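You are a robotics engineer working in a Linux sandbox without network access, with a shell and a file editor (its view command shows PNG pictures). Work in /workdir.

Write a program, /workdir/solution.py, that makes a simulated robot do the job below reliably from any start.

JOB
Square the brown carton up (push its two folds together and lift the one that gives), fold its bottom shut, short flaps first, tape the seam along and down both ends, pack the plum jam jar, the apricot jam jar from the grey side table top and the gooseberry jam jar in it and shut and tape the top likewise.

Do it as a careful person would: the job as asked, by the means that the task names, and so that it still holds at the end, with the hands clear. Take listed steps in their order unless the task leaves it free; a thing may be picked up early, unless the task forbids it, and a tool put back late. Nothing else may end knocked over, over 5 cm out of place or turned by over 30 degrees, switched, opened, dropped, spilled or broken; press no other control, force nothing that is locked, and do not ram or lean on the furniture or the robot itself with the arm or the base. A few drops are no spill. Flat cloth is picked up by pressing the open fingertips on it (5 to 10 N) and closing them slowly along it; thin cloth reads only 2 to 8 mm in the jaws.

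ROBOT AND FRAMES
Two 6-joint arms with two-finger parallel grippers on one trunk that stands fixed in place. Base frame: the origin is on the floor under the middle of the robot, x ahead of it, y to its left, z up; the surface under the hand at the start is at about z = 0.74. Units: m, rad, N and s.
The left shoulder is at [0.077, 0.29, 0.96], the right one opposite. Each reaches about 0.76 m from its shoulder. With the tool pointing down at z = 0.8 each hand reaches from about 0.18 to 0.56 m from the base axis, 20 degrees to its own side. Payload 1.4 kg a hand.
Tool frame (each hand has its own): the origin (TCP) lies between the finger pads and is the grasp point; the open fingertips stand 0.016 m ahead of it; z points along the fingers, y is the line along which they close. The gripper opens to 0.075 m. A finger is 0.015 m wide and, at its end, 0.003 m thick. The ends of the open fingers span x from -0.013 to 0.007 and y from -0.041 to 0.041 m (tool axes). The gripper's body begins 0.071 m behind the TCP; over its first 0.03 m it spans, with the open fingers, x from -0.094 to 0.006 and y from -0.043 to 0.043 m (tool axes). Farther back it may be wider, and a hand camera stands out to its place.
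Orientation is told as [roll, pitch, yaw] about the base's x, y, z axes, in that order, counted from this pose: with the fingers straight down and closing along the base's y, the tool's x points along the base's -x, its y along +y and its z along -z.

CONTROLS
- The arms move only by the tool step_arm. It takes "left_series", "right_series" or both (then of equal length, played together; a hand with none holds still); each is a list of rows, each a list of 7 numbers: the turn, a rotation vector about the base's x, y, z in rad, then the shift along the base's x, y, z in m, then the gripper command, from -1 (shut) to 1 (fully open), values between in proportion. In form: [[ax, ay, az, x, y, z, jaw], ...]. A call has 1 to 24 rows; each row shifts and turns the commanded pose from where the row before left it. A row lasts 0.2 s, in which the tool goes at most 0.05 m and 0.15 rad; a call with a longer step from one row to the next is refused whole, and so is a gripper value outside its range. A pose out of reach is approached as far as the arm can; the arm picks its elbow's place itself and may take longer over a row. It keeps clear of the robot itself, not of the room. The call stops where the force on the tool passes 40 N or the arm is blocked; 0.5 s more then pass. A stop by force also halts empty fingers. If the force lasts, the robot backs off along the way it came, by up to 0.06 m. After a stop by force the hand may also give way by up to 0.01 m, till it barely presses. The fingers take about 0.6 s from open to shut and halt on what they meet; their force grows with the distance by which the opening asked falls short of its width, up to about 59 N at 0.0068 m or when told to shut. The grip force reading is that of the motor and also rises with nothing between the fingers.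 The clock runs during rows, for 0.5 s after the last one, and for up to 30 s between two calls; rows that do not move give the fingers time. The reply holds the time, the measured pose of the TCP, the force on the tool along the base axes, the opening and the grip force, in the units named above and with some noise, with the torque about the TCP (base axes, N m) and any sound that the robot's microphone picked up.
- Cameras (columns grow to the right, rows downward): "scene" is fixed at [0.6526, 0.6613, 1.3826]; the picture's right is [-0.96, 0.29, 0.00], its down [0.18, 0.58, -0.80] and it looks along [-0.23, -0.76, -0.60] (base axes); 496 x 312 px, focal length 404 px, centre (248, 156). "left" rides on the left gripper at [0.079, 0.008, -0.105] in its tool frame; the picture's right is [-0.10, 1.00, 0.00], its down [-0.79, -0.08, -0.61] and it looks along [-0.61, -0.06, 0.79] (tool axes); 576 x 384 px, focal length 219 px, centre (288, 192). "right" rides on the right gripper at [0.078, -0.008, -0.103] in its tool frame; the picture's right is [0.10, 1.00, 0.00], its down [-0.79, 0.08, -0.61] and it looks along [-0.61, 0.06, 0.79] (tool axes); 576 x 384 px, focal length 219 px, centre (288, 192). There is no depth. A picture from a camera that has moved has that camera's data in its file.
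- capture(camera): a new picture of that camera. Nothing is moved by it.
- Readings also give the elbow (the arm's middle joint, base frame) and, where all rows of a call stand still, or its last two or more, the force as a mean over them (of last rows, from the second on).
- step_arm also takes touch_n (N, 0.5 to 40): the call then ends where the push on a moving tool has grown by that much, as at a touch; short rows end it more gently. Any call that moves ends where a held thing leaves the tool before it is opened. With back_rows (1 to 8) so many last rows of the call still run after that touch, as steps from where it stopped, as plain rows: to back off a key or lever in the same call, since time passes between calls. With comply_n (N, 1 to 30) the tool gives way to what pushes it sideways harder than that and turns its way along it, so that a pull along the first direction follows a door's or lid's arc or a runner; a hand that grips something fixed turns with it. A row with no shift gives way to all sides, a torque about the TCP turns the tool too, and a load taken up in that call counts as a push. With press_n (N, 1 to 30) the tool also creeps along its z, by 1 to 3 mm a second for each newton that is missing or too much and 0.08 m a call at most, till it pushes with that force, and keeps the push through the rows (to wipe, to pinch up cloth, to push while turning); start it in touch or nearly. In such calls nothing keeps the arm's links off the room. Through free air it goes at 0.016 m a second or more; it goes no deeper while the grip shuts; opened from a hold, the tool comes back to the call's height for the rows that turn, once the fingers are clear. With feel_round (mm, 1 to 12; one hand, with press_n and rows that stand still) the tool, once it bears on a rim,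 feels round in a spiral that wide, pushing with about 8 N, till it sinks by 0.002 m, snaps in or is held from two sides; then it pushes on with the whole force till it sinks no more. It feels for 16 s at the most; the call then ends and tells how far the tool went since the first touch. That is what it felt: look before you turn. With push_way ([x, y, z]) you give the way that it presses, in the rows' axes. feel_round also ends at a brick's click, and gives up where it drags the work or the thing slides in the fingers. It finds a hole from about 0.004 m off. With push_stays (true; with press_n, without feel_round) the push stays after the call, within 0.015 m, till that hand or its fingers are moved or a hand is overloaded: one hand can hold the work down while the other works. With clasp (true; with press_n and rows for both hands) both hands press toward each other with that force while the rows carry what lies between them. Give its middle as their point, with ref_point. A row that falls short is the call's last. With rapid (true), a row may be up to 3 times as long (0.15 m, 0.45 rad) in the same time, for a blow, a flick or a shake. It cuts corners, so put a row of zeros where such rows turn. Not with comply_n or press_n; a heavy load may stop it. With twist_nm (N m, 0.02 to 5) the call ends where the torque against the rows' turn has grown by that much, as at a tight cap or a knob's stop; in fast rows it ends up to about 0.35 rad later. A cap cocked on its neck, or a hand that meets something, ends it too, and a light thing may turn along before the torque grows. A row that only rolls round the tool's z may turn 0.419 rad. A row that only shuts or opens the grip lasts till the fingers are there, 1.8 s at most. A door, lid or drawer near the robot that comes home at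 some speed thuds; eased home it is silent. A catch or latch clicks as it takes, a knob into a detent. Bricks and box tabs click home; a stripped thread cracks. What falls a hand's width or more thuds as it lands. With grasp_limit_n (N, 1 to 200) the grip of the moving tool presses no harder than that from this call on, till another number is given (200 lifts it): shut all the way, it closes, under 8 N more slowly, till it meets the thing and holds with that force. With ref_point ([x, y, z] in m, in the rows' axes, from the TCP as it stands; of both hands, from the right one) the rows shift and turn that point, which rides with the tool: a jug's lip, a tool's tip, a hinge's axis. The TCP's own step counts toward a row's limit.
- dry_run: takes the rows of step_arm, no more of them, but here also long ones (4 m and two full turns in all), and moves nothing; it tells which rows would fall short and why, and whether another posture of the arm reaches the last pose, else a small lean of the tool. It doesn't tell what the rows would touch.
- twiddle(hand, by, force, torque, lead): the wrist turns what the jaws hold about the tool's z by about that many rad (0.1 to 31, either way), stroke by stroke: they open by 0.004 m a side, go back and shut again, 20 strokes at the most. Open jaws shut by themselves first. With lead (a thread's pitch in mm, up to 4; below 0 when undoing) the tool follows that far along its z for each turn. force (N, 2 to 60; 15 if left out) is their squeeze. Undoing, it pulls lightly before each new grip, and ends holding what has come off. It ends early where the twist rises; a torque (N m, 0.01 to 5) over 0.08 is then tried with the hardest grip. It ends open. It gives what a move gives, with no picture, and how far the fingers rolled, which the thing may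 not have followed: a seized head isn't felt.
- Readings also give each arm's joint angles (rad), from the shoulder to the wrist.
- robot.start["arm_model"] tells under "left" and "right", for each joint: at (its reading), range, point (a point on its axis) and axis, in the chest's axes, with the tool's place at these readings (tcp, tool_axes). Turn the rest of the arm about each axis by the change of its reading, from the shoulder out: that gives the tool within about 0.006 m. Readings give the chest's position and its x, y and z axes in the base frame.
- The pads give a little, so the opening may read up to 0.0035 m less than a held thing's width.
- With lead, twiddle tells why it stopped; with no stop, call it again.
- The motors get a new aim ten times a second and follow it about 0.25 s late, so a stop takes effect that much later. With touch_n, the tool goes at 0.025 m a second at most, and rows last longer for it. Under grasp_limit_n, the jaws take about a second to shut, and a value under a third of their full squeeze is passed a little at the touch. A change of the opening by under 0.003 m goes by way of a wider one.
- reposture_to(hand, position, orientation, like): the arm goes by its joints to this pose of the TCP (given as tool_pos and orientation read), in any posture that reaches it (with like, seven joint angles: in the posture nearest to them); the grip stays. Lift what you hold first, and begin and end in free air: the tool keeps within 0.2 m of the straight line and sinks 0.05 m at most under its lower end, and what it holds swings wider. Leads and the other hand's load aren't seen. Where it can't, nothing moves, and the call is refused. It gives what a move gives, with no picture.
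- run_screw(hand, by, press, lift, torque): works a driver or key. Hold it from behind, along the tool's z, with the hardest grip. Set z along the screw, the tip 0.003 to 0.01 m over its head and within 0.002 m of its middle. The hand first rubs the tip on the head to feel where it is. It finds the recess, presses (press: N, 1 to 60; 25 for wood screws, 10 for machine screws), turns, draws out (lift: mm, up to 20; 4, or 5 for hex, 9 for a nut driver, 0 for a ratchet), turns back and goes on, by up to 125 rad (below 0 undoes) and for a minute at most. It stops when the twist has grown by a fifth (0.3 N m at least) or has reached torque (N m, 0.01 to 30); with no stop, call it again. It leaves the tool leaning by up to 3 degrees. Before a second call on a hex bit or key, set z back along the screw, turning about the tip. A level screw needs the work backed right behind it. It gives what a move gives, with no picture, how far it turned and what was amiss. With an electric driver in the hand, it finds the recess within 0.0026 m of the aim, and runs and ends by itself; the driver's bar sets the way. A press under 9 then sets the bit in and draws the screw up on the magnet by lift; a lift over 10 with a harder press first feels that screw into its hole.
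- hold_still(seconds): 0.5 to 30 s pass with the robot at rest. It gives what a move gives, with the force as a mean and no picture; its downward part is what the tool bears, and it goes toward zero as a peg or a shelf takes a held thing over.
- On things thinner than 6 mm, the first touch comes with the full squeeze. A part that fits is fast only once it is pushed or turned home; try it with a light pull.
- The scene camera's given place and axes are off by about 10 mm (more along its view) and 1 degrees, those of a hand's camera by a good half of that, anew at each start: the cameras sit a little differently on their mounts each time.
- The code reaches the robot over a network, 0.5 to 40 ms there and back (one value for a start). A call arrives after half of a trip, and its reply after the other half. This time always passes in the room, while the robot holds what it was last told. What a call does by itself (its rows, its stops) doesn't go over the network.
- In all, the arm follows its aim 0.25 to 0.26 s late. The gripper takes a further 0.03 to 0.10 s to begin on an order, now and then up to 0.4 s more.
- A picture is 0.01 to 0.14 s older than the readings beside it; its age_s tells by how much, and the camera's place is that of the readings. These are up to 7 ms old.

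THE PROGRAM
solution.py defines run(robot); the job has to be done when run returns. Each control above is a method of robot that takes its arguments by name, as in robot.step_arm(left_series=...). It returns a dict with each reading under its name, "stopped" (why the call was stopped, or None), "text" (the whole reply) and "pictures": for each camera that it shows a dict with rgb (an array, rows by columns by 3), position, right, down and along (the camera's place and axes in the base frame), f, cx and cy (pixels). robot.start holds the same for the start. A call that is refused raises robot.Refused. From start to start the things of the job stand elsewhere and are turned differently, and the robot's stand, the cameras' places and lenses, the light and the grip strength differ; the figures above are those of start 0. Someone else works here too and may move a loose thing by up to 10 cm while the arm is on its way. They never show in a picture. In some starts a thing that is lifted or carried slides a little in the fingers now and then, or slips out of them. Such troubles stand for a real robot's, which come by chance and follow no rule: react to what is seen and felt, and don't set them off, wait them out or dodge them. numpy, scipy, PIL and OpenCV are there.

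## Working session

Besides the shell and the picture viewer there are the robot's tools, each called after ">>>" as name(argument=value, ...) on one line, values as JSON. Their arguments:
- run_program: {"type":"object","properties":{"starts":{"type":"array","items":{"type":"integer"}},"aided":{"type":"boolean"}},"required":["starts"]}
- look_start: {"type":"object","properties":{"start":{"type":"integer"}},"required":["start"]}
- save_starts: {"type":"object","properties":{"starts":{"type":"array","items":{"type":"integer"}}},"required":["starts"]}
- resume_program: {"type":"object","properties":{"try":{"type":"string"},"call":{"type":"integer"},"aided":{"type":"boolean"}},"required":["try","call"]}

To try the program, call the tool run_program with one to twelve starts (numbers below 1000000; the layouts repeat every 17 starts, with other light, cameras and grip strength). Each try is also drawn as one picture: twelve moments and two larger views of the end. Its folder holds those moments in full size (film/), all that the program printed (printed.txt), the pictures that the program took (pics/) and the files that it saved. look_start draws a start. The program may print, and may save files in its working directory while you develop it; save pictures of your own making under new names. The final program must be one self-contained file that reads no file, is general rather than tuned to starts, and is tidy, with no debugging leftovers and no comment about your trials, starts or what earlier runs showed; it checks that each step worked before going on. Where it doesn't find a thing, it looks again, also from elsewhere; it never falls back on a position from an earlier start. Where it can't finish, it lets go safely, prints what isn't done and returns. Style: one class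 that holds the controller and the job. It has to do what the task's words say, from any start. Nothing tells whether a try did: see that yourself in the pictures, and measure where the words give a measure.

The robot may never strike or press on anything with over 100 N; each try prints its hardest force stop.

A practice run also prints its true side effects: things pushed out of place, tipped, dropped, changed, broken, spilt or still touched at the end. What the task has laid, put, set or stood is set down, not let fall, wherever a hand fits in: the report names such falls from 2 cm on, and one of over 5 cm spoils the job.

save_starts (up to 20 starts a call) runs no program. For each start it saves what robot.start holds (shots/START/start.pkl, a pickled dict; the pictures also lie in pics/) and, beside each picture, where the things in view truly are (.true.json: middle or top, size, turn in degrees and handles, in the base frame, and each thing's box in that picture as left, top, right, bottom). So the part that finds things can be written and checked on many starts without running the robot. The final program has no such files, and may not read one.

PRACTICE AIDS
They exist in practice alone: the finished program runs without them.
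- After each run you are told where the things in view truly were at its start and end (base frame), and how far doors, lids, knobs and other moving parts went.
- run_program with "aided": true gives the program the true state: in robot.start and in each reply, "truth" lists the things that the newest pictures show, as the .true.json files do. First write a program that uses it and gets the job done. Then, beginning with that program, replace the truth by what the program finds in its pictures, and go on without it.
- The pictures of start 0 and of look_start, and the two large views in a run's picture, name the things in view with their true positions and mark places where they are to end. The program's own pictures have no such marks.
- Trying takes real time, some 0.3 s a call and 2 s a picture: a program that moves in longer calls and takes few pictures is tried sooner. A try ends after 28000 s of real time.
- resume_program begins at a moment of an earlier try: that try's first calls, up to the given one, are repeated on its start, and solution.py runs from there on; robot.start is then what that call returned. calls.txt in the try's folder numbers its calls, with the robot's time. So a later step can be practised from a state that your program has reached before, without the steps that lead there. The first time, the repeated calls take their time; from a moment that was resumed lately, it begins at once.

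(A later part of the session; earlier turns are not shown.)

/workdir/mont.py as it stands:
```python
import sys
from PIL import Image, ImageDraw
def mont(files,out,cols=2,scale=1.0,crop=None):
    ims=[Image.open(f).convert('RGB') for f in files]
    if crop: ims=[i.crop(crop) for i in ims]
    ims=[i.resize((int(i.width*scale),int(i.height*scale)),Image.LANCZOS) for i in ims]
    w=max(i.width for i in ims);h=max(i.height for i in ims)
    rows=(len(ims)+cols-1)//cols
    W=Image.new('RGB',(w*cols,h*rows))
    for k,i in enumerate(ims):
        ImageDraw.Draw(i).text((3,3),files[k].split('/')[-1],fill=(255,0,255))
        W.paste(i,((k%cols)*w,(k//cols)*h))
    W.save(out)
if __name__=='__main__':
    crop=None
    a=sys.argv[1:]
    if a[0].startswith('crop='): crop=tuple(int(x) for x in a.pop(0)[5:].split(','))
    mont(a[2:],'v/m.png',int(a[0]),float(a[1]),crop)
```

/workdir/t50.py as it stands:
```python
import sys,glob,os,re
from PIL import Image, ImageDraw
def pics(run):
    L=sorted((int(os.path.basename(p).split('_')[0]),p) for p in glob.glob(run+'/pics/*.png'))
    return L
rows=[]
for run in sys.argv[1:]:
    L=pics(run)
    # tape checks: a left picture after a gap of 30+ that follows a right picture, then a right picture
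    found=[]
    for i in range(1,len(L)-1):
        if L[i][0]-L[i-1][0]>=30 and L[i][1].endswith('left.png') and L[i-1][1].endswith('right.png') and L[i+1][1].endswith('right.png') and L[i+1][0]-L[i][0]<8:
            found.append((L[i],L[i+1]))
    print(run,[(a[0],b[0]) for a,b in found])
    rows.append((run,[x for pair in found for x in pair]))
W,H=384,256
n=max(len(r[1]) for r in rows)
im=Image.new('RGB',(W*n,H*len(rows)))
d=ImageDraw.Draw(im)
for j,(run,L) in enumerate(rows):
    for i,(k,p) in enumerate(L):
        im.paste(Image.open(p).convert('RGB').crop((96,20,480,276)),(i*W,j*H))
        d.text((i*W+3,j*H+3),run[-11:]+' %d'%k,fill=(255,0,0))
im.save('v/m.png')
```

```bash
cd /workdir && cat src/c_motion.py
```

```text
class Unfinished(Exception):
    """A step of the job could not be done."""


class Slipped(Unfinished):
    """A thing is not where the hand had it or went for it."""


class CartonPacker:
    """Squares, tapes, packs and shuts the carton with two soft arms, their cameras and a tape gun."""

    def __init__(self, robot):
        self.robot = robot
        self.reply = robot.start
        self.random = np.random.default_rng(0)
        self.errors = {h: ERROR_MEAN.copy() for h in HANDS}
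        self.sent = {h: self.read_pose(h) for h in HANDS}
        self.aim = {h: self.joints(h) for h in HANDS}
        self.jaw = {h: 1.0 for h in HANDS}
        self.slack = {h: np.zeros(6) for h in HANDS}
        self.trim = {h: np.zeros(6) for h in HANDS}
        self.push = {h: np.zeros(3) for h in HANDS}
        self.held = {h: None for h in HANDS}
        self.mount, self.lens, self.heard, self.idle = {}, {}, set(), set()
        for h in HANDS:
            (p, R), view = self.read_pose(h), self.raw_view(robot.start, h)
            self.mount[h] = R.T @ (view['place'] - p), R.T @ view['axes']
            self.lens[h] = {key: view[key] for key in ('name', 'f', 'centre')}
        self.obstacles, self.jars, self.packed = {}, {}, set()
        self.creased, self.folded, self.taped = set(), set(), set()
        self.gun = self.leaflet = self.edge = self.strip = self.station = None
        self.origin, self.axes, self.opening, self.flaps = None, None, FLAT, {}
        self.square = self.tumbled = False

    # ------------------------------------------------------------ readings

    def read_pose(self, hand):
        R = Rotation.from_euler('xyz', self.reply[hand + '_orientation']).as_matrix() @ np.diag([-1.0, 1, -1])
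        return np.array(self.reply[hand + '_tool_pos'], float), R

    def joints(self, hand):
        return solve_arm(hand, *self.read_pose(hand))

    def pose(self, hand):
        return true_pose(hand, self.joints(hand), self.errors[hand])

    def aimed(self, hand):
        return true_pose(hand, self.aim[hand], self.errors[hand])

    def posture(self, hand, p, R):
        return readings_for(hand, p, R, self.errors[hand])

    def width(self, hand):
        return self.reply[hand + '_width']

    def working_point(self, hand):
        return (self.held[hand] or {}).get('point', TIP)

    def load_torque(self, hand, q):
        held = self.held[hand]
        return joint_torque(hand, q, held['weight'] * UP, held['middle']) if held else np.zeros(6)

    def lag(self, hand, point=None):
        """How far a point of the hand is from its aim."""
        (p, R), (goal, G), point = self.pose(hand), self.aimed(hand), self.working_point(hand) if point is None else point
        return goal + G @ point - p - R @ point

    def missing_push(self, hand):
        """The force with which the soft joints would make up for the fingertips' lag."""
        levers = np.array([joint_torque(hand, self.aim[hand], axis, TIP) for axis in np.eye(3)])
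        return np.linalg.solve(levers / STIFFNESS @ levers.T + 0.001 * np.eye(3), self.lag(hand))

    def exerted(self, hand, point=None):
        """The force that the hand exerts at a point, from how far its joints give."""
        q, point = self.joints(hand), self.working_point(hand) if point is None else point
        give = solve_arm(hand, *self.sent[hand]) - q - self.slack[hand] * FRICTION - self.load_torque(hand, q) / STIFFNESS
        levers = np.array([joint_torque(hand, q, axis, point) for axis in np.eye(3)]).T
        noise = STIFFNESS * FRICTION
        return np.linalg.lstsq(levers / noise[:, None], give * STIFFNESS / noise, rcond=None)[0]

    # ------------------------------------------------------------ moving

    def command(self, hand, q, push):
        """The pose to ask for so that the soft joints come to q, given friction, load and push."""
        torque = joint_torque(hand, q, push, self.working_point(hand)) + self.load_torque(hand, q)
        give = torque / STIFFNESS + self.slack[hand] * FRICTION + self.trim[hand]
        p, R = chain(hand, np.array([q, q + give]))[:2]
        q = q + give / max(1, np.linalg.norm(p[1] - p[0]) / 0.095, np.linalg.norm(rotvec(R[1] @ R[0].T)) / 0.31, *np.abs(give) / 0.18)
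        return chain(hand, np.clip(q, LIMITS[:, 0] + 0.002, LIMITS[:, 1] - 0.002))[:2]

    def play(self, tracks, jaws=None, pushes=None):
        """Take the hands through postures, one a row, while their pushes change evenly to the given ones."""
        start, goals, count = dict(self.push), {h: [] for h in HANDS}, max(map(len, tracks.values()))
        self.jaw.update(jaws or {})
        self.push.update(pushes or {})
        for h in HANDS:
            for i, q in enumerate(tracks.get(h, [self.aim[h]] * count)):
                step, self.aim[h] = q - self.aim[h], q
                self.slack[h] = np.clip(self.slack[h] + step / 0.002, -1, 1)
                self.trim[h] = self.trim[h] * np.exp(-np.abs(step) / 0.15)
                goals[h].append(self.command(h, q, start[h] + (self.push[h] - start[h]) * (i + 1) / count))
        try:
            self.send(goals)
        except Unfinished:
            for h in tracks:
                self.aim[h], self.slack[h], self.trim[h], self.push[h] = self.joints(h), np.zeros(6), np.zeros(6), np.zeros(3)
            raise

    def send(self, goals):
        """Ask for the poses in turn. The move goes on if a flap slips from between the fingers, or, more gently, if a press was too hard."""
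        while goals['left']:
            rows, asked, steps = {h: [] for h in HANDS}, [], 0
            while len(rows['left']) < 24 and steps < len(goals['left']):
                legs = {h: (rotvec(goals[h][steps][1] @ self.sent[h][1].T), goals[h][steps][0] - self.sent[h][0]) for h in HANDS}
                parts = int(max(max(np.linalg.norm(a) / 0.148, np.linalg.norm(d) / 0.049) for a, d in legs.values())) + 1
                for h, (a, d) in legs.items():
                    rows[h].append([float(x) for x in (*a / parts, *d / parts, self.jaw[h])])
                    self.sent[h] = self.sent[h][0] + d / parts, turn(a / parts) @ self.sent[h][1]
                asked.append(dict(self.sent))
                steps += parts == 1
            self.reply = self.robot.step_arm(left_series=rows['left'], right_series=rows['right'])
            self.heard.update(re.findall(r'\w+', ' '.join(re.findall(r'heard: (.*)', self.reply['text']))))
            why, short = self.reply['stopped'], dict(re.findall(r'(\w+) hand out of reach\D*(\d+)', self.reply['text']))
            if short and not why:
                self.sent = asked[min(map(int, short.values())) - 1]
                self.sent.update({h: self.command(h, self.joints(h), self.push[h]) for h in short})
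                if max(np.linalg.norm(goals[h][-1][0] - self.sent[h][0]) for h in HANDS) < 0.012:
                    return
                raise Unfinished(f'the {" and ".join(short)} hand fell short of its aim')
            if why:
                self.sent = {h: self.read_pose(h) for h in HANDS}
                stop = re.search(r'row (\d+) \((\w+) hand\): the (held thing left|arm was blocked)', why)
                if not stop or ('blocked' in why and (np.linalg.norm(self.push[stop[2]]) < 8 or self.held[stop[2]])):
                    raise Unfinished(f'a move was cut short: {why}')
                hand, steps = stop[2], min(steps, int(stop[1])) - 1
                if self.held[hand]:
                    raise Slipped(f'the {self.let_go(hand)} slipped out of the fingers')
                if 'blocked' in why:
                    here, facing = self.sent[hand]
                    self.push[hand] = 0.75 * self.push[hand]
                    goals[hand] = [(p + 0.2 * (here - p), turn(0.2 * rotvec(facing @ R.T)) @ R) for p, R in goals[hand]]
            goals = {h: poses[max(steps, 0):] for h, poses in goals.items()}

    def go(self, step=0.02, swing=0.1, jaws=None, pushes=None, rest=0, **paths):
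        """Move one hand or both along straight pieces through their lists of poses (p, R)."""
        tracks = {h: [] for h in paths}
        now = {h: self.aimed(h) for h in paths}
        for poses in zip(*paths.values()):
            legs = {h: (p - now[h][0], rotvec(R @ now[h][1].T)) for h, (p, R) in zip(paths, poses)}
            count = int(max(max(np.linalg.norm(d) / step, np.linalg.norm(a) / swing) for d, a in legs.values())) + 1
            share = np.arange(1, count + 1)[:, None] / count
            for (h, (d, a)), pose in zip(legs.items(), poses):
                tracks[h] += list(self.posture(h, now[h][0] + share * d, turn(share * a) @ now[h][1]))
                now[h] = pose
        for h, track in tracks.items():
            if joint_margin(np.array(track)).min() < -0.05:
                raise Unfinished(f'the {h} arm does not reach that far')
            track += track[-1:] * rest
        self.play(tracks, jaws, pushes)

    def shift(self, hand, by, **options):
        p, R = self.aimed(hand)
        self.go(**{hand: [(p + by, R)]}, **options)

    def stay(self, rows=1, jaws=None, pushes=None):
        hands = list({**(jaws or {}), **(pushes or {})}) or HANDS
        self.play({h: [self.aim[h]] * rows for h in hands}, jaws, pushes)

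    def settle(self, *hands, within=0.001, tries=4):
        """Work off what the joints' friction leaves of the way."""
        for _ in range(tries):
            late = [h for h in hands if np.linalg.norm(self.pose(h)[0] - self.aimed(h)[0]) > within]
            if not late:
                return
            for h in late:
                miss = self.aim[h] - self.joints(h)
                way = np.where(np.abs(miss) > 0.001, np.sign(miss), 0)
                onward = way * self.slack[h] > 0.9
                self.trim[h] = np.clip(self.trim[h] + np.where(onward, miss, 0.3 * miss), -0.05, 0.05)
                self.slack[h] = np.where(way == 0, self.slack[h], way)
            self.play({h: [self.aim[h]] for h in late})

    def take_up(self, hand, name, weight, middle, point, balls):
        """Count a gripped thing as part of the hand; its middle, working point and balls are given in tool axes."""
        self.held[hand] = {'name': name, 'weight': weight, 'middle': middle, 'point': point, 'balls': np.reshape(balls, (-1, 4)),
                           'rest': self.aimed(hand), 'obstacle': self.obstacles.pop(name, None)}

    def let_go(self, hand):
        """Count a held thing as back where it was taken. Returns its name."""
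        held, self.held[hand] = self.held[hand], None
        if held['obstacle']:
            self.obstacles[held['name']] = held['obstacle']
        return held['name']

    def release(self, hand, width):
        self.let_go(hand)
        self.stay(2, jaws={hand: -1.0})
        self.stay(4, jaws={hand: jaw_for(width)})

    def put_back(self, hand):
        p, R = self.held[hand]['rest']
        self.travel(hand, p + 0.05 * UP, R)
        self.go(**{hand: [(p + 0.001 * UP, R)]}, step=0.006)
        self.release(hand, min(self.width(hand) + 0.032, 0.075))
        self.shift(hand, 0.06 * UP)

    def withdraw(self, hand):
        """Let go of what is pinched and draw the hand out of the thick of things."""
        if not self.held[hand] and 0.001 < self.width(hand) < 0.056:
            self.stay(4, jaws={hand: jaw_for(min(self.width(hand) + 0.03, 0.075))})
        p, R = self.aimed(hand)
        ways = np.array([back * -R[:, 2] + up * UP for back, up in product((0, 0.02, 0.04), (0.005, 0.025, 0.045))])
        q = self.posture(hand, p + ways[:, None] * vec(0.5, 1)[:, None], np.broadcast_to(R, (len(ways), 2, 3, 3)))
        score = np.minimum(self.room(hand, q), 0.03).sum(1) + 0.1 * np.linalg.norm(ways, axis=1) - (joint_margin(q).min(1) < 0)
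        if score.max() > -0.5:
            self.shift(hand, ways[score.argmax()], step=0.008)

    # ------------------------------------------------------------ keeping clear

    def balls(self, hand, q, width=None):
        """Centres and radii of balls round the forearm, the wrist with its motor, the hand and what it holds."""
        width = self.width(hand) if width is None else width
        p, R = true_pose(hand, q, self.errors[hand])
        points, axes = chain(hand, q + self.errors[hand][:6])[2:]
        shape = hand_balls(hand, width)
        shape = np.vstack([[(-0.003, s * (width / 2 + 0.002), 0.007, 0.009) for s in (-1, 1)], shape])
        if self.held[hand]:
            shape = np.vstack([shape, self.held[hand]['balls']])
        elbow, knuckle, wrist = (points[..., i, None, :] for i in (2, 3, 4))
        motor = wrist - 0.06 * SIDE[hand] * axes[..., 4:5, :]
        arm = [elbow + np.linspace(0, 1, 6)[:, None] * (knuckle - elbow), (knuckle + wrist) / 2, motor, motor + 0.45 * (knuckle - wrist)]
        centres = np.concatenate([p[..., None, :] + shape[:, :3] @ np.swapaxes(R, -1, -2)] + arm, -2)
        return centres, np.r_[shape[:, 3], [0.04] * 6, 0.045, 0.038, 0.03]

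    def carton_distance(self, P, flaps=None):
        Q, panels = (P - self.origin) @ self.axes, carton_panels(self.opening, {**self.flaps, **(flaps or {})})
        return np.minimum.reduce([box_distance((Q - origin) @ axes, low, high) for origin, axes, low, high in panels.values()])

    def robot_distance(self, P, hand):
        """Distance from the trunk and from one arm."""
        centres, sizes = self.balls(hand, self.aim[hand])
        square = np.sum(P * P, -1)[..., None] - 2 * P @ centres.T + np.sum(centres ** 2, -1)
        return np.minimum(trunk_distance(P) + 0.01, (np.sqrt(np.maximum(square, 0)) - sizes).min(-1) - 0.01)

    def trunk_room(self, hand, q, width):
        """The room between the hand and the trunk, truly or as the robot reckons it from its readings, whichever is less."""
        shape = hand_balls(hand, width)
        return np.minimum(*((trunk_distance(p[..., None, :] + shape[:, :3] @ np.swapaxes(R, -1, -2)) - shape[:, 3]).min(-1)
                            for p, R in (chain(hand, q)[:2], true_pose(hand, q, self.errors[hand]))))

    def gaps(self, hand, q, width=None, ignore=(), other=None, tips=True, flaps=None):
        """The free room round the arm at each posture, by obstacle. The other arm and the flaps may be given as they will be."""
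        P, radii = self.balls(hand, q, width)
        if not tips:
            P, radii = P[..., 2:, :], radii[2:]
        room = {'table': P[..., 2] - TABLE, 'trunk': trunk_distance(P)}
        room.update({name: distance(P) for name, distance in self.obstacles.items() if name not in ignore})
        if self.origin is not None and 'carton' not in ignore:
            room['carton'] = self.carton_distance(P, flaps)
        if 'arm' not in ignore:
            centres, sizes = self.balls(OTHER[hand], self.aim[OTHER[hand]] if other is None else other)
            square = np.sum(P * P, -1)[..., None] - 2 * P @ np.swapaxes(centres, -1, -2) + np.sum(centres ** 2, -1)[..., None, :]
            sizes = sizes + 0.025 * (sizes > 0.039)
            room['arm'] = (np.sqrt(np.maximum(square, 0)) - sizes).min(-1) - 0.008 - 0.025 * (radii > 0.039)
        return {name: (distance - radii).min(-1) for name, distance in room.items()}

    def room(self, hand, q, **options):
        return np.minimum.reduce(list(self.gaps(hand, q, **options).values()))

    def route(self, hand, goal, width, ignore=()):
        """Postures that lead to the goal through free air, or None. Two trees of ways grow till they meet."""
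        start = self.aim[hand]
        ends = self.gaps(hand, np.array([start, goal]), width, ignore)

        def advance(a, b, wanted):
            q = np.linspace(a, b, int(np.abs(b - a).max() / 0.04) + 2)
            near = [np.abs(q - end).max(1) * 2 * wanted - 0.002 for end in (start, goal)]
            free = np.all([gap >= np.minimum(wanted * BERTH.get(name, 1), np.minimum(ends[name][0] + near[0], ends[name][1] + near[1]))
                           for name, gap in self.gaps(hand, q, width, ignore).items()], 0)
            return b if free.all() else q[max(free.argmin() - 2, 0)]

        def grow(tree, target, wanted):
            way = min(tree, key=lambda way: np.abs(way[-1] - target).max())
            reached = advance(way[-1], target, wanted)
            if np.abs(reached - way[-1]).max() > 0.05:
                tree.append(way + [reached])
            return way + [reached]

        def shorten(way, wanted):
            way = way[:1] + [q for a, b in zip(way, way[1:]) for q in np.linspace(a, b, int(np.abs(b - a).max() / 0.2) + 2)[1:]]
            stops = [0]
            while stops[-1] < len(way) - 1:
                stops.append(next(k for k in range(len(way) - 1, stops[-1], -1)
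                                  if k == stops[-1] + 1 or advance(way[stops[-1]], way[k], wanted) is way[k]))
            return [way[k] for k in stops]

        trees, target = [[[start]], [[goal]]], start
        for attempt in range(3000):
            side, wanted, spread = attempt % 2, 0.025 if attempt < 200 else 0.012 if attempt < 1000 else 0.006, self.random.uniform(0.1, 0.7)
            if attempt:
                base = trees[side][self.random.integers(len(trees[side]))][-1]
                target = base + self.random.uniform(0, 0.5) * ((goal, start)[side] - base)
                p = true_pose(hand, target, self.errors[hand])[0] + spread * (self.random.normal(size=3) * 0.12 + 0.2 * UP)
                target = self.posture(hand, p, true_pose(hand, target + 0.4 * spread * self.random.normal(size=6), self.errors[hand])[1])
                if joint_margin(target) < 0.03 or p[2] > 1.1:
                    continue
            out = grow(trees[side], target, wanted)
            back = grow(trees[1 - side], out[-1], wanted)
            if back[-1] is out[-1]:
                way = (out + back[-2::-1])[::1 - 2 * side]
                for _ in range(4 if attempt else 0):
                    way = shorten(way, wanted)[::-1]
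                return way[1:]
        return None

    def travel(self, hand, p, R, jaw=None, ignore=()):
        """Bring a hand to a pose through free air. The other hand makes way if it is idle."""
        jaw, goal = self.jaw[hand] if jaw is None else jaw, self.posture(hand, p, R)
        self.idle.discard(hand)
        if OTHER[hand] in self.idle and self.gaps(hand, goal, 0.075)['arm'] < 0.025:
            self.park(OTHER[hand])
        if jaw < self.jaw[hand] - 0.6:
            self.stay(2, jaws={hand: jaw})
        width = self.width(hand) if self.held[hand] else max(self.width(hand), (jaw + 1) * 0.0375)
        stops = self.route(hand, goal, width, ignore)
        if stops is None and OTHER[hand] in self.idle:
            self.park(OTHER[hand])
            stops = self.route(hand, goal, width, ignore)
        if stops is None:
            raise Unfinished(f'the {hand} arm finds no free way')
        track, pace = [], 0.07 if self.held[hand] else 0.1
        for a, b in zip([self.aim[hand]] + stops, stops):
            track += list(np.linspace(a, b, int(np.abs(b - a).max() / pace) + 2)[1:])
        if len(track) > 2:
            track[-1:] = [0.35 * track[-2] + 0.65 * track[-1], 0.1 * track[-2] + 0.9 * track[-1], track[-1]]
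        self.play({hand: track}, {hand: jaw})

    def best(self, hand, p, R, cost, width=0.0, enough=0.02, **options):
        """Of candidates (rows), each a series of poses (columns), the one with most reach and room at least cost:
        its score and its number, which is None if there is none."""
        q = self.posture(hand, p, np.broadcast_to(R, p.shape + (3,)))
        margin = joint_margin(q).min(1)
        score = 2 * np.minimum(margin, 0.3) - cost
        order = [i for i in np.argsort(-score) if margin[i] > 0.03]
        best = (-np.inf, None)
        for first in range(0, len(order), 100):
            batch = np.array(order[first:first + 100])
            if score[batch[0]] + 1 < best[0]:
                break
            room = self.room(hand, q[batch], width=width, **options).min(1)
            total = np.where(room > -0.003, score[batch] + np.where(room > 0, np.minimum(room / enough, 1), 500 * room - 1), -np.inf)
            best = max(best, (total.max(), batch[total.argmax()]), key=lambda b: b[0])
        return best

    def choose(self, what, *candidates, **options):
        i = self.best(*candidates, **options)[1]
        if i is None:
            raise Unfinished(f'{what} is out of reach')
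        return i

    def park(self, hand):
        self.travel(hand, vec(0.27, -0.42 * SIDE[hand], 0.99), frame(-UP, x=-X))

    # ------------------------------------------------------------ looking

    @staticmethod
    def raw_view(reply, name):
        picture = reply['pictures'][name]
        left, _, right = np.linalg.svd(np.column_stack([picture[k] for k in ('right', 'down', 'along')]))
        return {'name': name, 'rgb': np.asarray(picture['rgb']), 'place': np.array(picture['position'], float),
                'axes': left @ right, 'f': picture['f'], 'centre': vec(picture['cx'], picture['cy'])}

    def placed(self, view, errors):
        """The view with its camera where it truly is, given its arm's errors."""
        p, R = true_pose(view['name'], view['q'], errors)
        place, axes = self.mount[view['name']]
        return {**view, 'place': p + R @ (place + errors[6:9]), 'axes': R @ turn(errors[9:12]) @ axes,
                'f': view['lens'] * (1 + errors[22])}

    def look(self, name):
        if name in HANDS:
            self.play({name: [self.aim[name]]})
        view = coloured(self.raw_view(self.robot.capture(camera=name), name))
        if name not in HANDS:
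            return self.unmasked(view)
        place, axes = self.mount[name]
        R = view['axes'] @ axes.T
        view.update(q=solve_arm(name, view['place'] - R @ place, R), width=self.width(name), lens=view['f'])
        return self.unmasked(self.placed(view, self.errors[name]))

    def viewpoints(self, hand, target, distances, count=3000, steep=0.5):
        """Tool poses, in reach and in free air, from which the hand's camera has the target in its clear half."""
        draw = self.random.uniform
        R = leaning(draw(-np.pi, np.pi, count), 1.4 * np.sqrt(draw(0, 1, count)), draw(-np.pi, np.pi, count))
        sight = spin(R, unit(np.stack([draw(-0.35, -0.15, count), draw(-0.3, 0.3, count), np.ones(count)], 1)))
        p = target - sight * draw(*distances, count)[:, None] - R @ self.mount[hand][0]
        q = self.posture(hand, p, R)
        good = np.nonzero((joint_margin(q) > 0.12) & (sight[:, 2] < -steep))[0][:count // 12]
        good = good[self.room(hand, q[good], width=0.075) > 0.03]
        return p[good], R[good], q[good]

    def flat_edges(self, view, origin, axes, reach):
        """Marks of the flat carton that show in a view: their numbers, where they show and their normals."""
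        points, outward, slot = flat_marks()
        pixels, normals = edge_normals(view, origin + points @ axes.T, np.cross(UP, outward) @ axes.T, outward @ axes.T)
        found, drop = steepest_drop(view['warm'], pixels, normals, reach)
        inside, outside = sample(view['warm'], found - 2 * normals), sample(view['grey'], found + 3.5 * normals)
        good = in_sight(view, pixels) & (drop > 0.12 * inside) & (inside > 35) & np.where(slot, reach < 4, outside > 70)
        return np.nonzero(good)[0], (found - 0.55 * normals)[good], normals[good]

    def calibrate(self, views, reaches=(24, 12, 6, 3, 2)):
        """Fit both arms' errors and the flat carton's place to views of the carton and of the fingertips."""
        points = flat_marks()[0]
        tips = {h: fingertip_pixels([v for v in views if v['name'] == h]) for h in HANDS}
        apexes = np.array([(0.006, -0.0391, 0.016), (0.006, 0.0391, 0.016)])
        mean, spread = np.r_[ERROR_MEAN, ERROR_MEAN, 0, 0, 0], np.r_[ERROR_SPREAD, ERROR_SPREAD, 0.03, 0.03, 0.1]

        def unpack(z):
            x = mean + z * spread
            return {'left': x[:23], 'right': x[23:46]}, self.origin + np.r_[x[46:48], 0], turn(x[48] * UP) @ self.axes

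        def misses(z, marks):
            errors, origin, axes = unpack(z)
            return [np.sum((project(self.placed(v, errors[v['name']]), origin + points[i] @ axes.T) - at) * n, 1)
                    for v, (i, at, n) in zip(views, marks)]

        def residuals(z, marks, scale):
            errors, parts = unpack(z)[0], [z, 0.35 * softened(np.concatenate(misses(z, marks)), scale)]
            for h in HANDS:
                view = self.placed(next(v for v in views if v['name'] == h), errors[h])
                p, R = true_pose(h, view['q'], errors[h])
                if tips[h] is not None:
                    parts.append((project(view, p + apexes @ R.T) - tips[h]).ravel() / 0.3)
            return np.concatenate(parts)

        z = np.zeros(len(mean))
        for reach in reaches:
            errors, origin, axes = unpack(z)
            marks = [self.flat_edges(self.placed(v, errors[v['name']]), origin, axes, reach) for v in views]
            z = least_squares(residuals, z, args=(marks, max(0.5, reach / 6)), max_nfev=6).x
        agreeing = [np.sum(np.abs(m) < 1) for m in misses(z, marks)]
        self.errors, self.origin, self.axes = unpack(z)
        return agreeing

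    def survey(self, hand, count):
        """Views of the flat carton from postures as unlike as can be."""
        p, R, q = self.viewpoints(hand, self.origin - 0.07 * self.axes[:, 0], (0.22, 0.36), count=6000)
        taken = [self.aim[hand]]
        for _ in range(count):
            taken.append(q[np.linalg.norm((q[:, None] - taken) * (2, 2, 2, 1.5, 1.5, 0.7), axis=2).min(1).argmax()])
        views = []
        for goal in sorted(taken[1:], key=lambda g: g[5]):
            self.travel(hand, *true_pose(hand, goal, self.errors[hand]), jaw=1.0)
            views.append(self.look(hand))
        return views

    def look_at(self, hand, points, earlier=(), facing=None):
        """A view of some points from a handy place that shows most of them, and not as the earlier views do."""
        target = points.mean(0)
        size = np.linalg.norm(points - target, axis=1).max()
        p, R, q = self.viewpoints(hand, target, (0.19 + 0.5 * size, 0.27 + size), count=6000)
        if not len(q):
            return self.look(hand)
        place = p + R @ self.mount[hand][0]
        view = {**self.lens[hand], 'place': place[:, None], 'axes': R @ self.mount[hand][1], 'width': self.width(hand)}
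        lines = place[:, None] + np.linspace(0.1, 0.9, 7)[:, None, None, None] * (points - place[:, None])
        seen = in_sight(view, project(view, points)) & (self.robot_distance(lines, OTHER[hand]) > 0).all(0)
        score = seen.mean(1) - 0.08 * np.linalg.norm(q - self.aim[hand], axis=1)
        for other in earlier:
            score -= np.maximum(unit(place - target) @ unit(other['place'] - target) - 0.6, 0)
        if facing is not None:
            score += 3 * np.minimum(unit(place - target) @ facing, 0.5)
        self.travel(hand, p[score.argmax()], R[score.argmax()])
        self.idle.add(hand)
        return self.look(hand)

    def drag(self, what, point, by, angle, force, width, pinch=False):
        """Slide a thing under two fingertips. If they pinch a knob on it, they can also turn it."""
        R = leaning(*grid(np.arange(-np.pi, np.pi, 0.15), (0.0, 0.25, 0.5), [0.0]))
        share = vec(0, 0, 0.5, 1, 1)[:, None]
        turns = turn(share * angle * UP) @ R[:, None]
        p = point + share * by + vec(0.035, 0, 0, 0, 0.035)[:, None] * UP - turns @ TIP
        plans = {h: self.best(h, p, turns, (10 if pinch else 3) * (1 + R[:, 2, 2]), width, tips=False, ignore=[what, 'arm']) for h in HANDS}
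        hand = max(plans, key=lambda h: plans[h][0])
        if plans[hand][1] is None:
            raise Unfinished(f'the {what} is out of reach')
        path = list(zip(p[plans[hand][1]], turns[plans[hand][1]])); print('drag',what,hand,f(by,3),'%.2f'%angle,'score %.2f'%plans[hand][0])
        self.park(OTHER[hand])
        self.travel(hand, *path[0], jaw=jaw_for(width))
        (self.confirm_gun if pinch else self.confirm_carton)(hand)
        self.go(**{hand: path[1:2]}, step=0.006)
        self.stay(2, pushes={hand: -force * UP}); self.show(hand)
        self.stay(6 if pinch else 2, jaws={hand: -1.0} if pinch else None, pushes={hand: force * (0.4 * unit(by) - UP)}); self.show(hand)
        self.go(**{hand: path[2:4]}, step=0.006, swing=0.04, rest=1); self.show(hand)
        self.stay(4 if pinch else 2, jaws={hand: jaw_for(width)}, pushes={hand: np.zeros(3)})
        self.go(**{hand: path[4:]}, step=0.012)
```

```bash
cd /workdir && P=runs/091_start69/pics && python mont.py 3 0.9 $P/488_left.png $P/491_right.png $P/495_right.png $P/515_left.png $P/518_right.png $P/520_left.png $P/523_left.png $P/526_right.png $P/533_scene.png && cp v/m.png v/a.png; sed -n '425,485p' runs/091_start69/calls.txt | tr '\n' ';'
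```

```text
425 747.6 s step_arm;426 747.6 s capture;427 751.8 s step_arm;428 754.5 s step_arm;429 755.3 s step_arm;430 755.3 s capture;431 756.9 s step_arm;432 759.0 s step_arm;433 760.5 s step_arm;434 761.5 s step_arm;435 762.4 s step_arm;436 764.2 s step_arm;437 765.7 s step_arm;438 770.8 s step_arm;439 771.6 s step_arm;440 771.6 s capture;441 774.1 s step_arm;442 774.8 s step_arm;443 774.8 s capture;444 780.3 s step_arm;445 785.1 s step_arm;446 785.8 s step_arm;447 785.8 s capture;448 786.9 s step_arm;449 788.4 s step_arm;450 789.2 s step_arm;451 789.9 s step_arm;452 790.8 s step_arm;453 791.5 s step_arm;454 793.4 s step_arm;455 795.0 s step_arm;456 801.0 s step_arm;457 803.5 s step_arm;458 805.7 s step_arm;459 806.6 s step_arm;460 808.0 s step_arm;461 809.1 s step_arm;462 811.0 s step_arm;463 813.5 s step_arm;464 817.1 s step_arm;465 817.8 s step_arm;466 817.9 s capture;467 822.3 s step_arm;468 823.0 s step_arm;469 823.1 s capture;470 824.1 s step_arm;471 824.1 s capture;472 826.5 s step_arm;473 827.3 s step_arm;474 827.3 s capture;475 831.1 s step_arm;476 831.9 s step_arm;477 831.9 s capture;478 834.1 s step_arm;479 834.9 s step_arm;480 834.9 s capture;481 839.6 s step_arm;482 840.3 s step_arm;483 840.4 s capture;484 840.5 s capture;485 842.7 s step_arm;
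```

View /workdir/v/a.png

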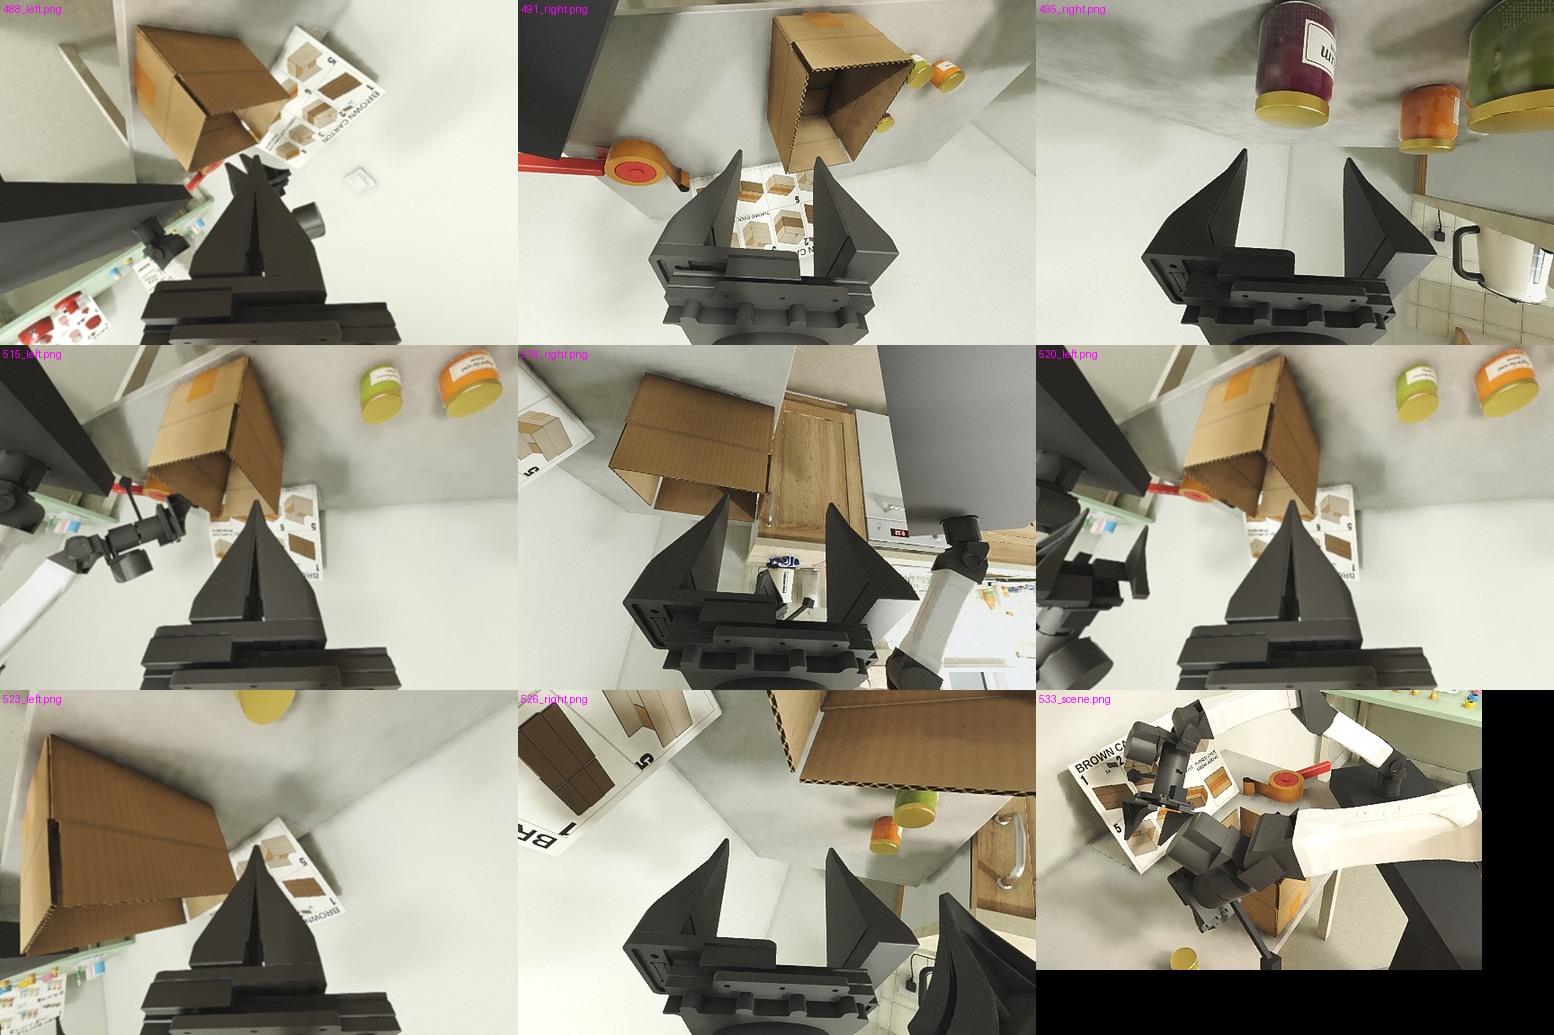

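View /workdir/runs/091_start69/film.png

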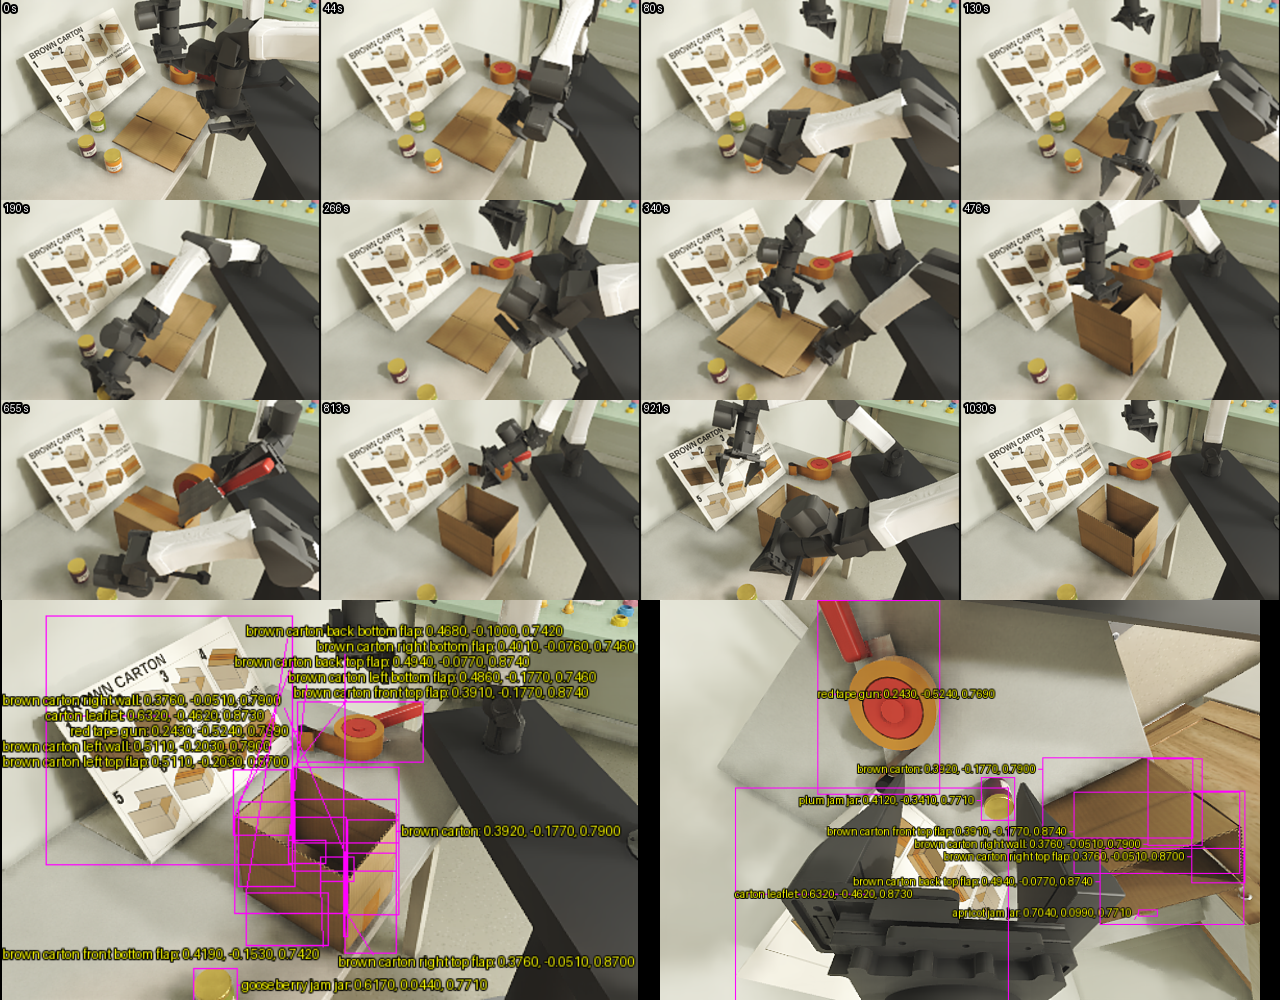

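```bash
cd /workdir && python t50.py runs/091_start81 runs/091_start78 runs/091_start74 runs/091_start55 && cp v/m.png v/a.png && python t50.py runs/091_start58 runs/091_start59 runs/091_start62 runs/091_start65 && cp v/m.png v/b.png && python t50.py runs/091_start67 runs/091_start68 runs/091_start80 && cp v/m.png v/c.png; cat src/h_layout.py; grep -n "release(" src/*.py
```

```text
runs/091_start81 [(446, 449), (820, 823)]
runs/091_start78 [(431, 434), (786, 789)]
runs/091_start74 [(489, 495), (851, 854)]
runs/091_start55 [(437, 440), (782, 785)]
runs/091_start58 [(414, 417), (755, 758)]
runs/091_start59 [(449, 452), (809, 812)]
runs/091_start62 [(444, 447), (791, 795)]
runs/091_start65 [(409, 412), (779, 782)]
runs/091_start67 [(447, 450), (787, 790)]
runs/091_start68 [(417, 420), (823, 826)]
runs/091_start80 [(463, 466), (803, 806)]

    # ------------------------------------------------------------ making room

    def note_leaflet(self, foot, axes):
        self.leaflet = foot, axes
        self.obstacles['leaflet'] = lambda P: leaflet_distance((P - foot) @ axes)
        self.note_edge(foot + axes @ vec(-0.39, -0.3, 0), axes)

    def note_edge(self, origin, axes):
        self.edge = origin, axes
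        self.obstacles['counter'] = lambda P: counter_distance((P - origin) @ axes)

    def flat_outline(self):
        return self.origin + np.transpose(grid(np.linspace(-0.24, 0.1, 5), np.linspace(-0.118, 0.118, 3), [0.01])) @ self.axes.T

    def note_strip(self):
        """The part of the table that is sure to be there: about where the things lie, from its edge to the leaflet's foot."""
        origin, axes = self.edge
        carton = disc(self.at(-0.07, 0, 0), DEEP / 2 + FLAP)
        things = ((np.vstack([carton, *self.jars.values(), self.gun[0]]) - origin) @ axes)[:, :2]
        low = np.maximum(things.min(0) - (0.25, 0.04), (-1, 0.003))
        self.strip = origin, axes, low, vec(things[:, 0].max() + 0.07, (self.leaflet[0] - origin) @ axes[:, 1] + 0.03)

    def inside_strip(self, P):
        foot, axes, low, high = self.strip
        return -box_distance(((P - foot) @ axes)[..., :2], low, high)

    def plan_station(self):
        """Where both hands can work on the standing carton: at the right arm's best reach, its seam toward the left
        shoulder, well on the table and with room for the gun before the leaflet."""
        angles = np.radians(np.arange(15, 43))
        spots = (shoulder('right') + 0.42 * np.array([heading(a) for a in angles])) * (1, 1, 0) + TABLE * UP
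        ways = unit((shoulder('left') - spots) * (1, 1, 0))
        inside = self.inside_strip(spots + LONG / 2 * ways)
        room = self.obstacles['leaflet'](spots - 0.25 * ways + 0.16 * UP)
        i = np.argmin(np.abs(angles - 0.5) + 10 * np.maximum(0.015 - inside, 0) + 10 * np.maximum(0.04 - room, 0))
        self.station = spots[i], bearing(ways[i]); print('station',np.degrees(angles[i]),f(spots[i],3),'inside %.3f room %.3f'%(inside[i],room[i]))

    def off_station(self, P):
        """Level distance from the place of the standing carton."""
        half = vec(LONG, SHORT) / 2
        return box_distance(((P - self.station[0]) @ turn(self.station[1] * UP))[..., :2], -half, half)

    def plan_flat(self):
        """The shift that brings the flat carton far enough from the trunk to be squared and stood up."""
        x, y = grid(np.arange(-0.1, 0.31, 0.01), np.arange(-0.2, 0.21, 0.01))
        by = np.column_stack([x, y, 0 * x])
        place, outline = self.origin + by, self.flat_outline() + by[:, None]
        behind, gun = self.obstacles['leaflet'](outline).min(1), self.obstacles['gun'](outline)
        room = np.min([behind - 0.008, gun.min(1) - 0.01, gun[:, 1] - 0.06, self.at(-0.02, -0.114, 0)[0] + x - 0.31,
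                       self.obstacles['counter'](self.at(-0.02, -0.26, 0.15) + by) - 0.09], 0)
        overhang = 0.02 - np.minimum(self.inside_strip(self.at(-0.02, -0.114, 0) + by), self.inside_strip(self.at(-0.27, 0, 0) + by))
        beyond = np.max([np.linalg.norm((place - shoulder(h))[:, :2], axis=1) for h in HANDS], 0) - 0.7
        cramped = np.maximum(0.465 - place[:, 0], 0.305 - outline[:, 1, 0])
        cost = (np.hypot(x, y) + np.interp(cramped, (0, 0.02, 0.5), (0, 0.03, 2.5)) + 4 * np.maximum(beyond, 0)
                + 6 * np.maximum(0.03 - behind, 0) + 20 * np.maximum(-room, 0) + 20 * np.maximum(overhang, 0))
        return by[cost.argmin()]

    def clear_jars(self, by):
        """Stand the jars aside that are where the carton will be dragged, squared or worked on."""
        zones = [(self.origin + share * by, self.axes, vec(-0.24, -0.118), vec(0.1, 0.118)) for share in (0, 0.5)]
        zones += [(self.origin + by, self.axes, vec(-0.32, -0.14), vec(0.17, 0.14))]
        zones += [(self.station[0], turn(self.station[1] * UP), vec(-0.25, -0.19), vec(0.25, 0.15))]

        def room(P):
            return np.min([box_distance(((P - origin) @ axes)[..., :2], low, high) for origin, axes, low, high in zones], 0)

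        def move(name):
            spots = self.free_spots(name)
            tight = np.min([distance(spots + 0.03 * UP) for other, distance in self.obstacles.items() if other != name], 0)
            far, aside = np.linalg.norm(spots - self.jars[name], axis=1), room(spots)
            costs = 3 * far - 10 * np.minimum(tight, 0.075) + np.clip(50 * (0.045 - aside), 0, 2.5)
            handing = (np.linalg.norm(spots - shoulder('left'), axis=1) < 0.65) & (far > 0.05)
            handing &= not any(self.plan_take('left', name, hold)[1] for hold in HOLDS[:4])
            good = handing | (aside > max(room(self.jars[name]) + 0.015, 0.01))
            return self.persist(lambda: self.move_jar(name, spots[good], costs[good]),
                                lambda: self.refind_jar(name, self.nearer(self.jars[name])))

        for _ in range(14):
            in_way = sorted((name for name in JARS if room(self.jars[name]) < 0.03),
                            key=lambda name: -np.linalg.norm(self.jars[name] - shoulder('left')))
            if not any(map(move, in_way)):
                break
        del zones[3]
        if min(room(foot) for foot in self.jars.values()) < 0:
            raise Unfinished('the jars could not be cleared away')

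    def place_flat(self):
        for _ in range(6):
            by = self.plan_flat()
            self.clear_jars(by)
            if np.linalg.norm(by) < 0.021:
                return
            by = by / np.ceil(np.linalg.norm(by) / 0.17)
            self.drag('carton', self.at(0.02, 0, 0.01), by + 0.008 * unit(by), 0.0, 4.0, 0.075)
            self.origin = self.origin + by
            self.refind_carton()
        raise Unfinished('the flat carton could not be dragged into reach')
src/c_motion.py:197:    def release(self, hand, width):
src/c_motion.py:206:        self.release(hand, min(self.width(hand) + 0.032, 0.075))
src/d_carton.py:176:        self.release(hand, 0.056)
src/g_jars.py:76:        self.release(hand, 0.075)
src/g_jars.py:139:        self.release('right', 0.06)
```

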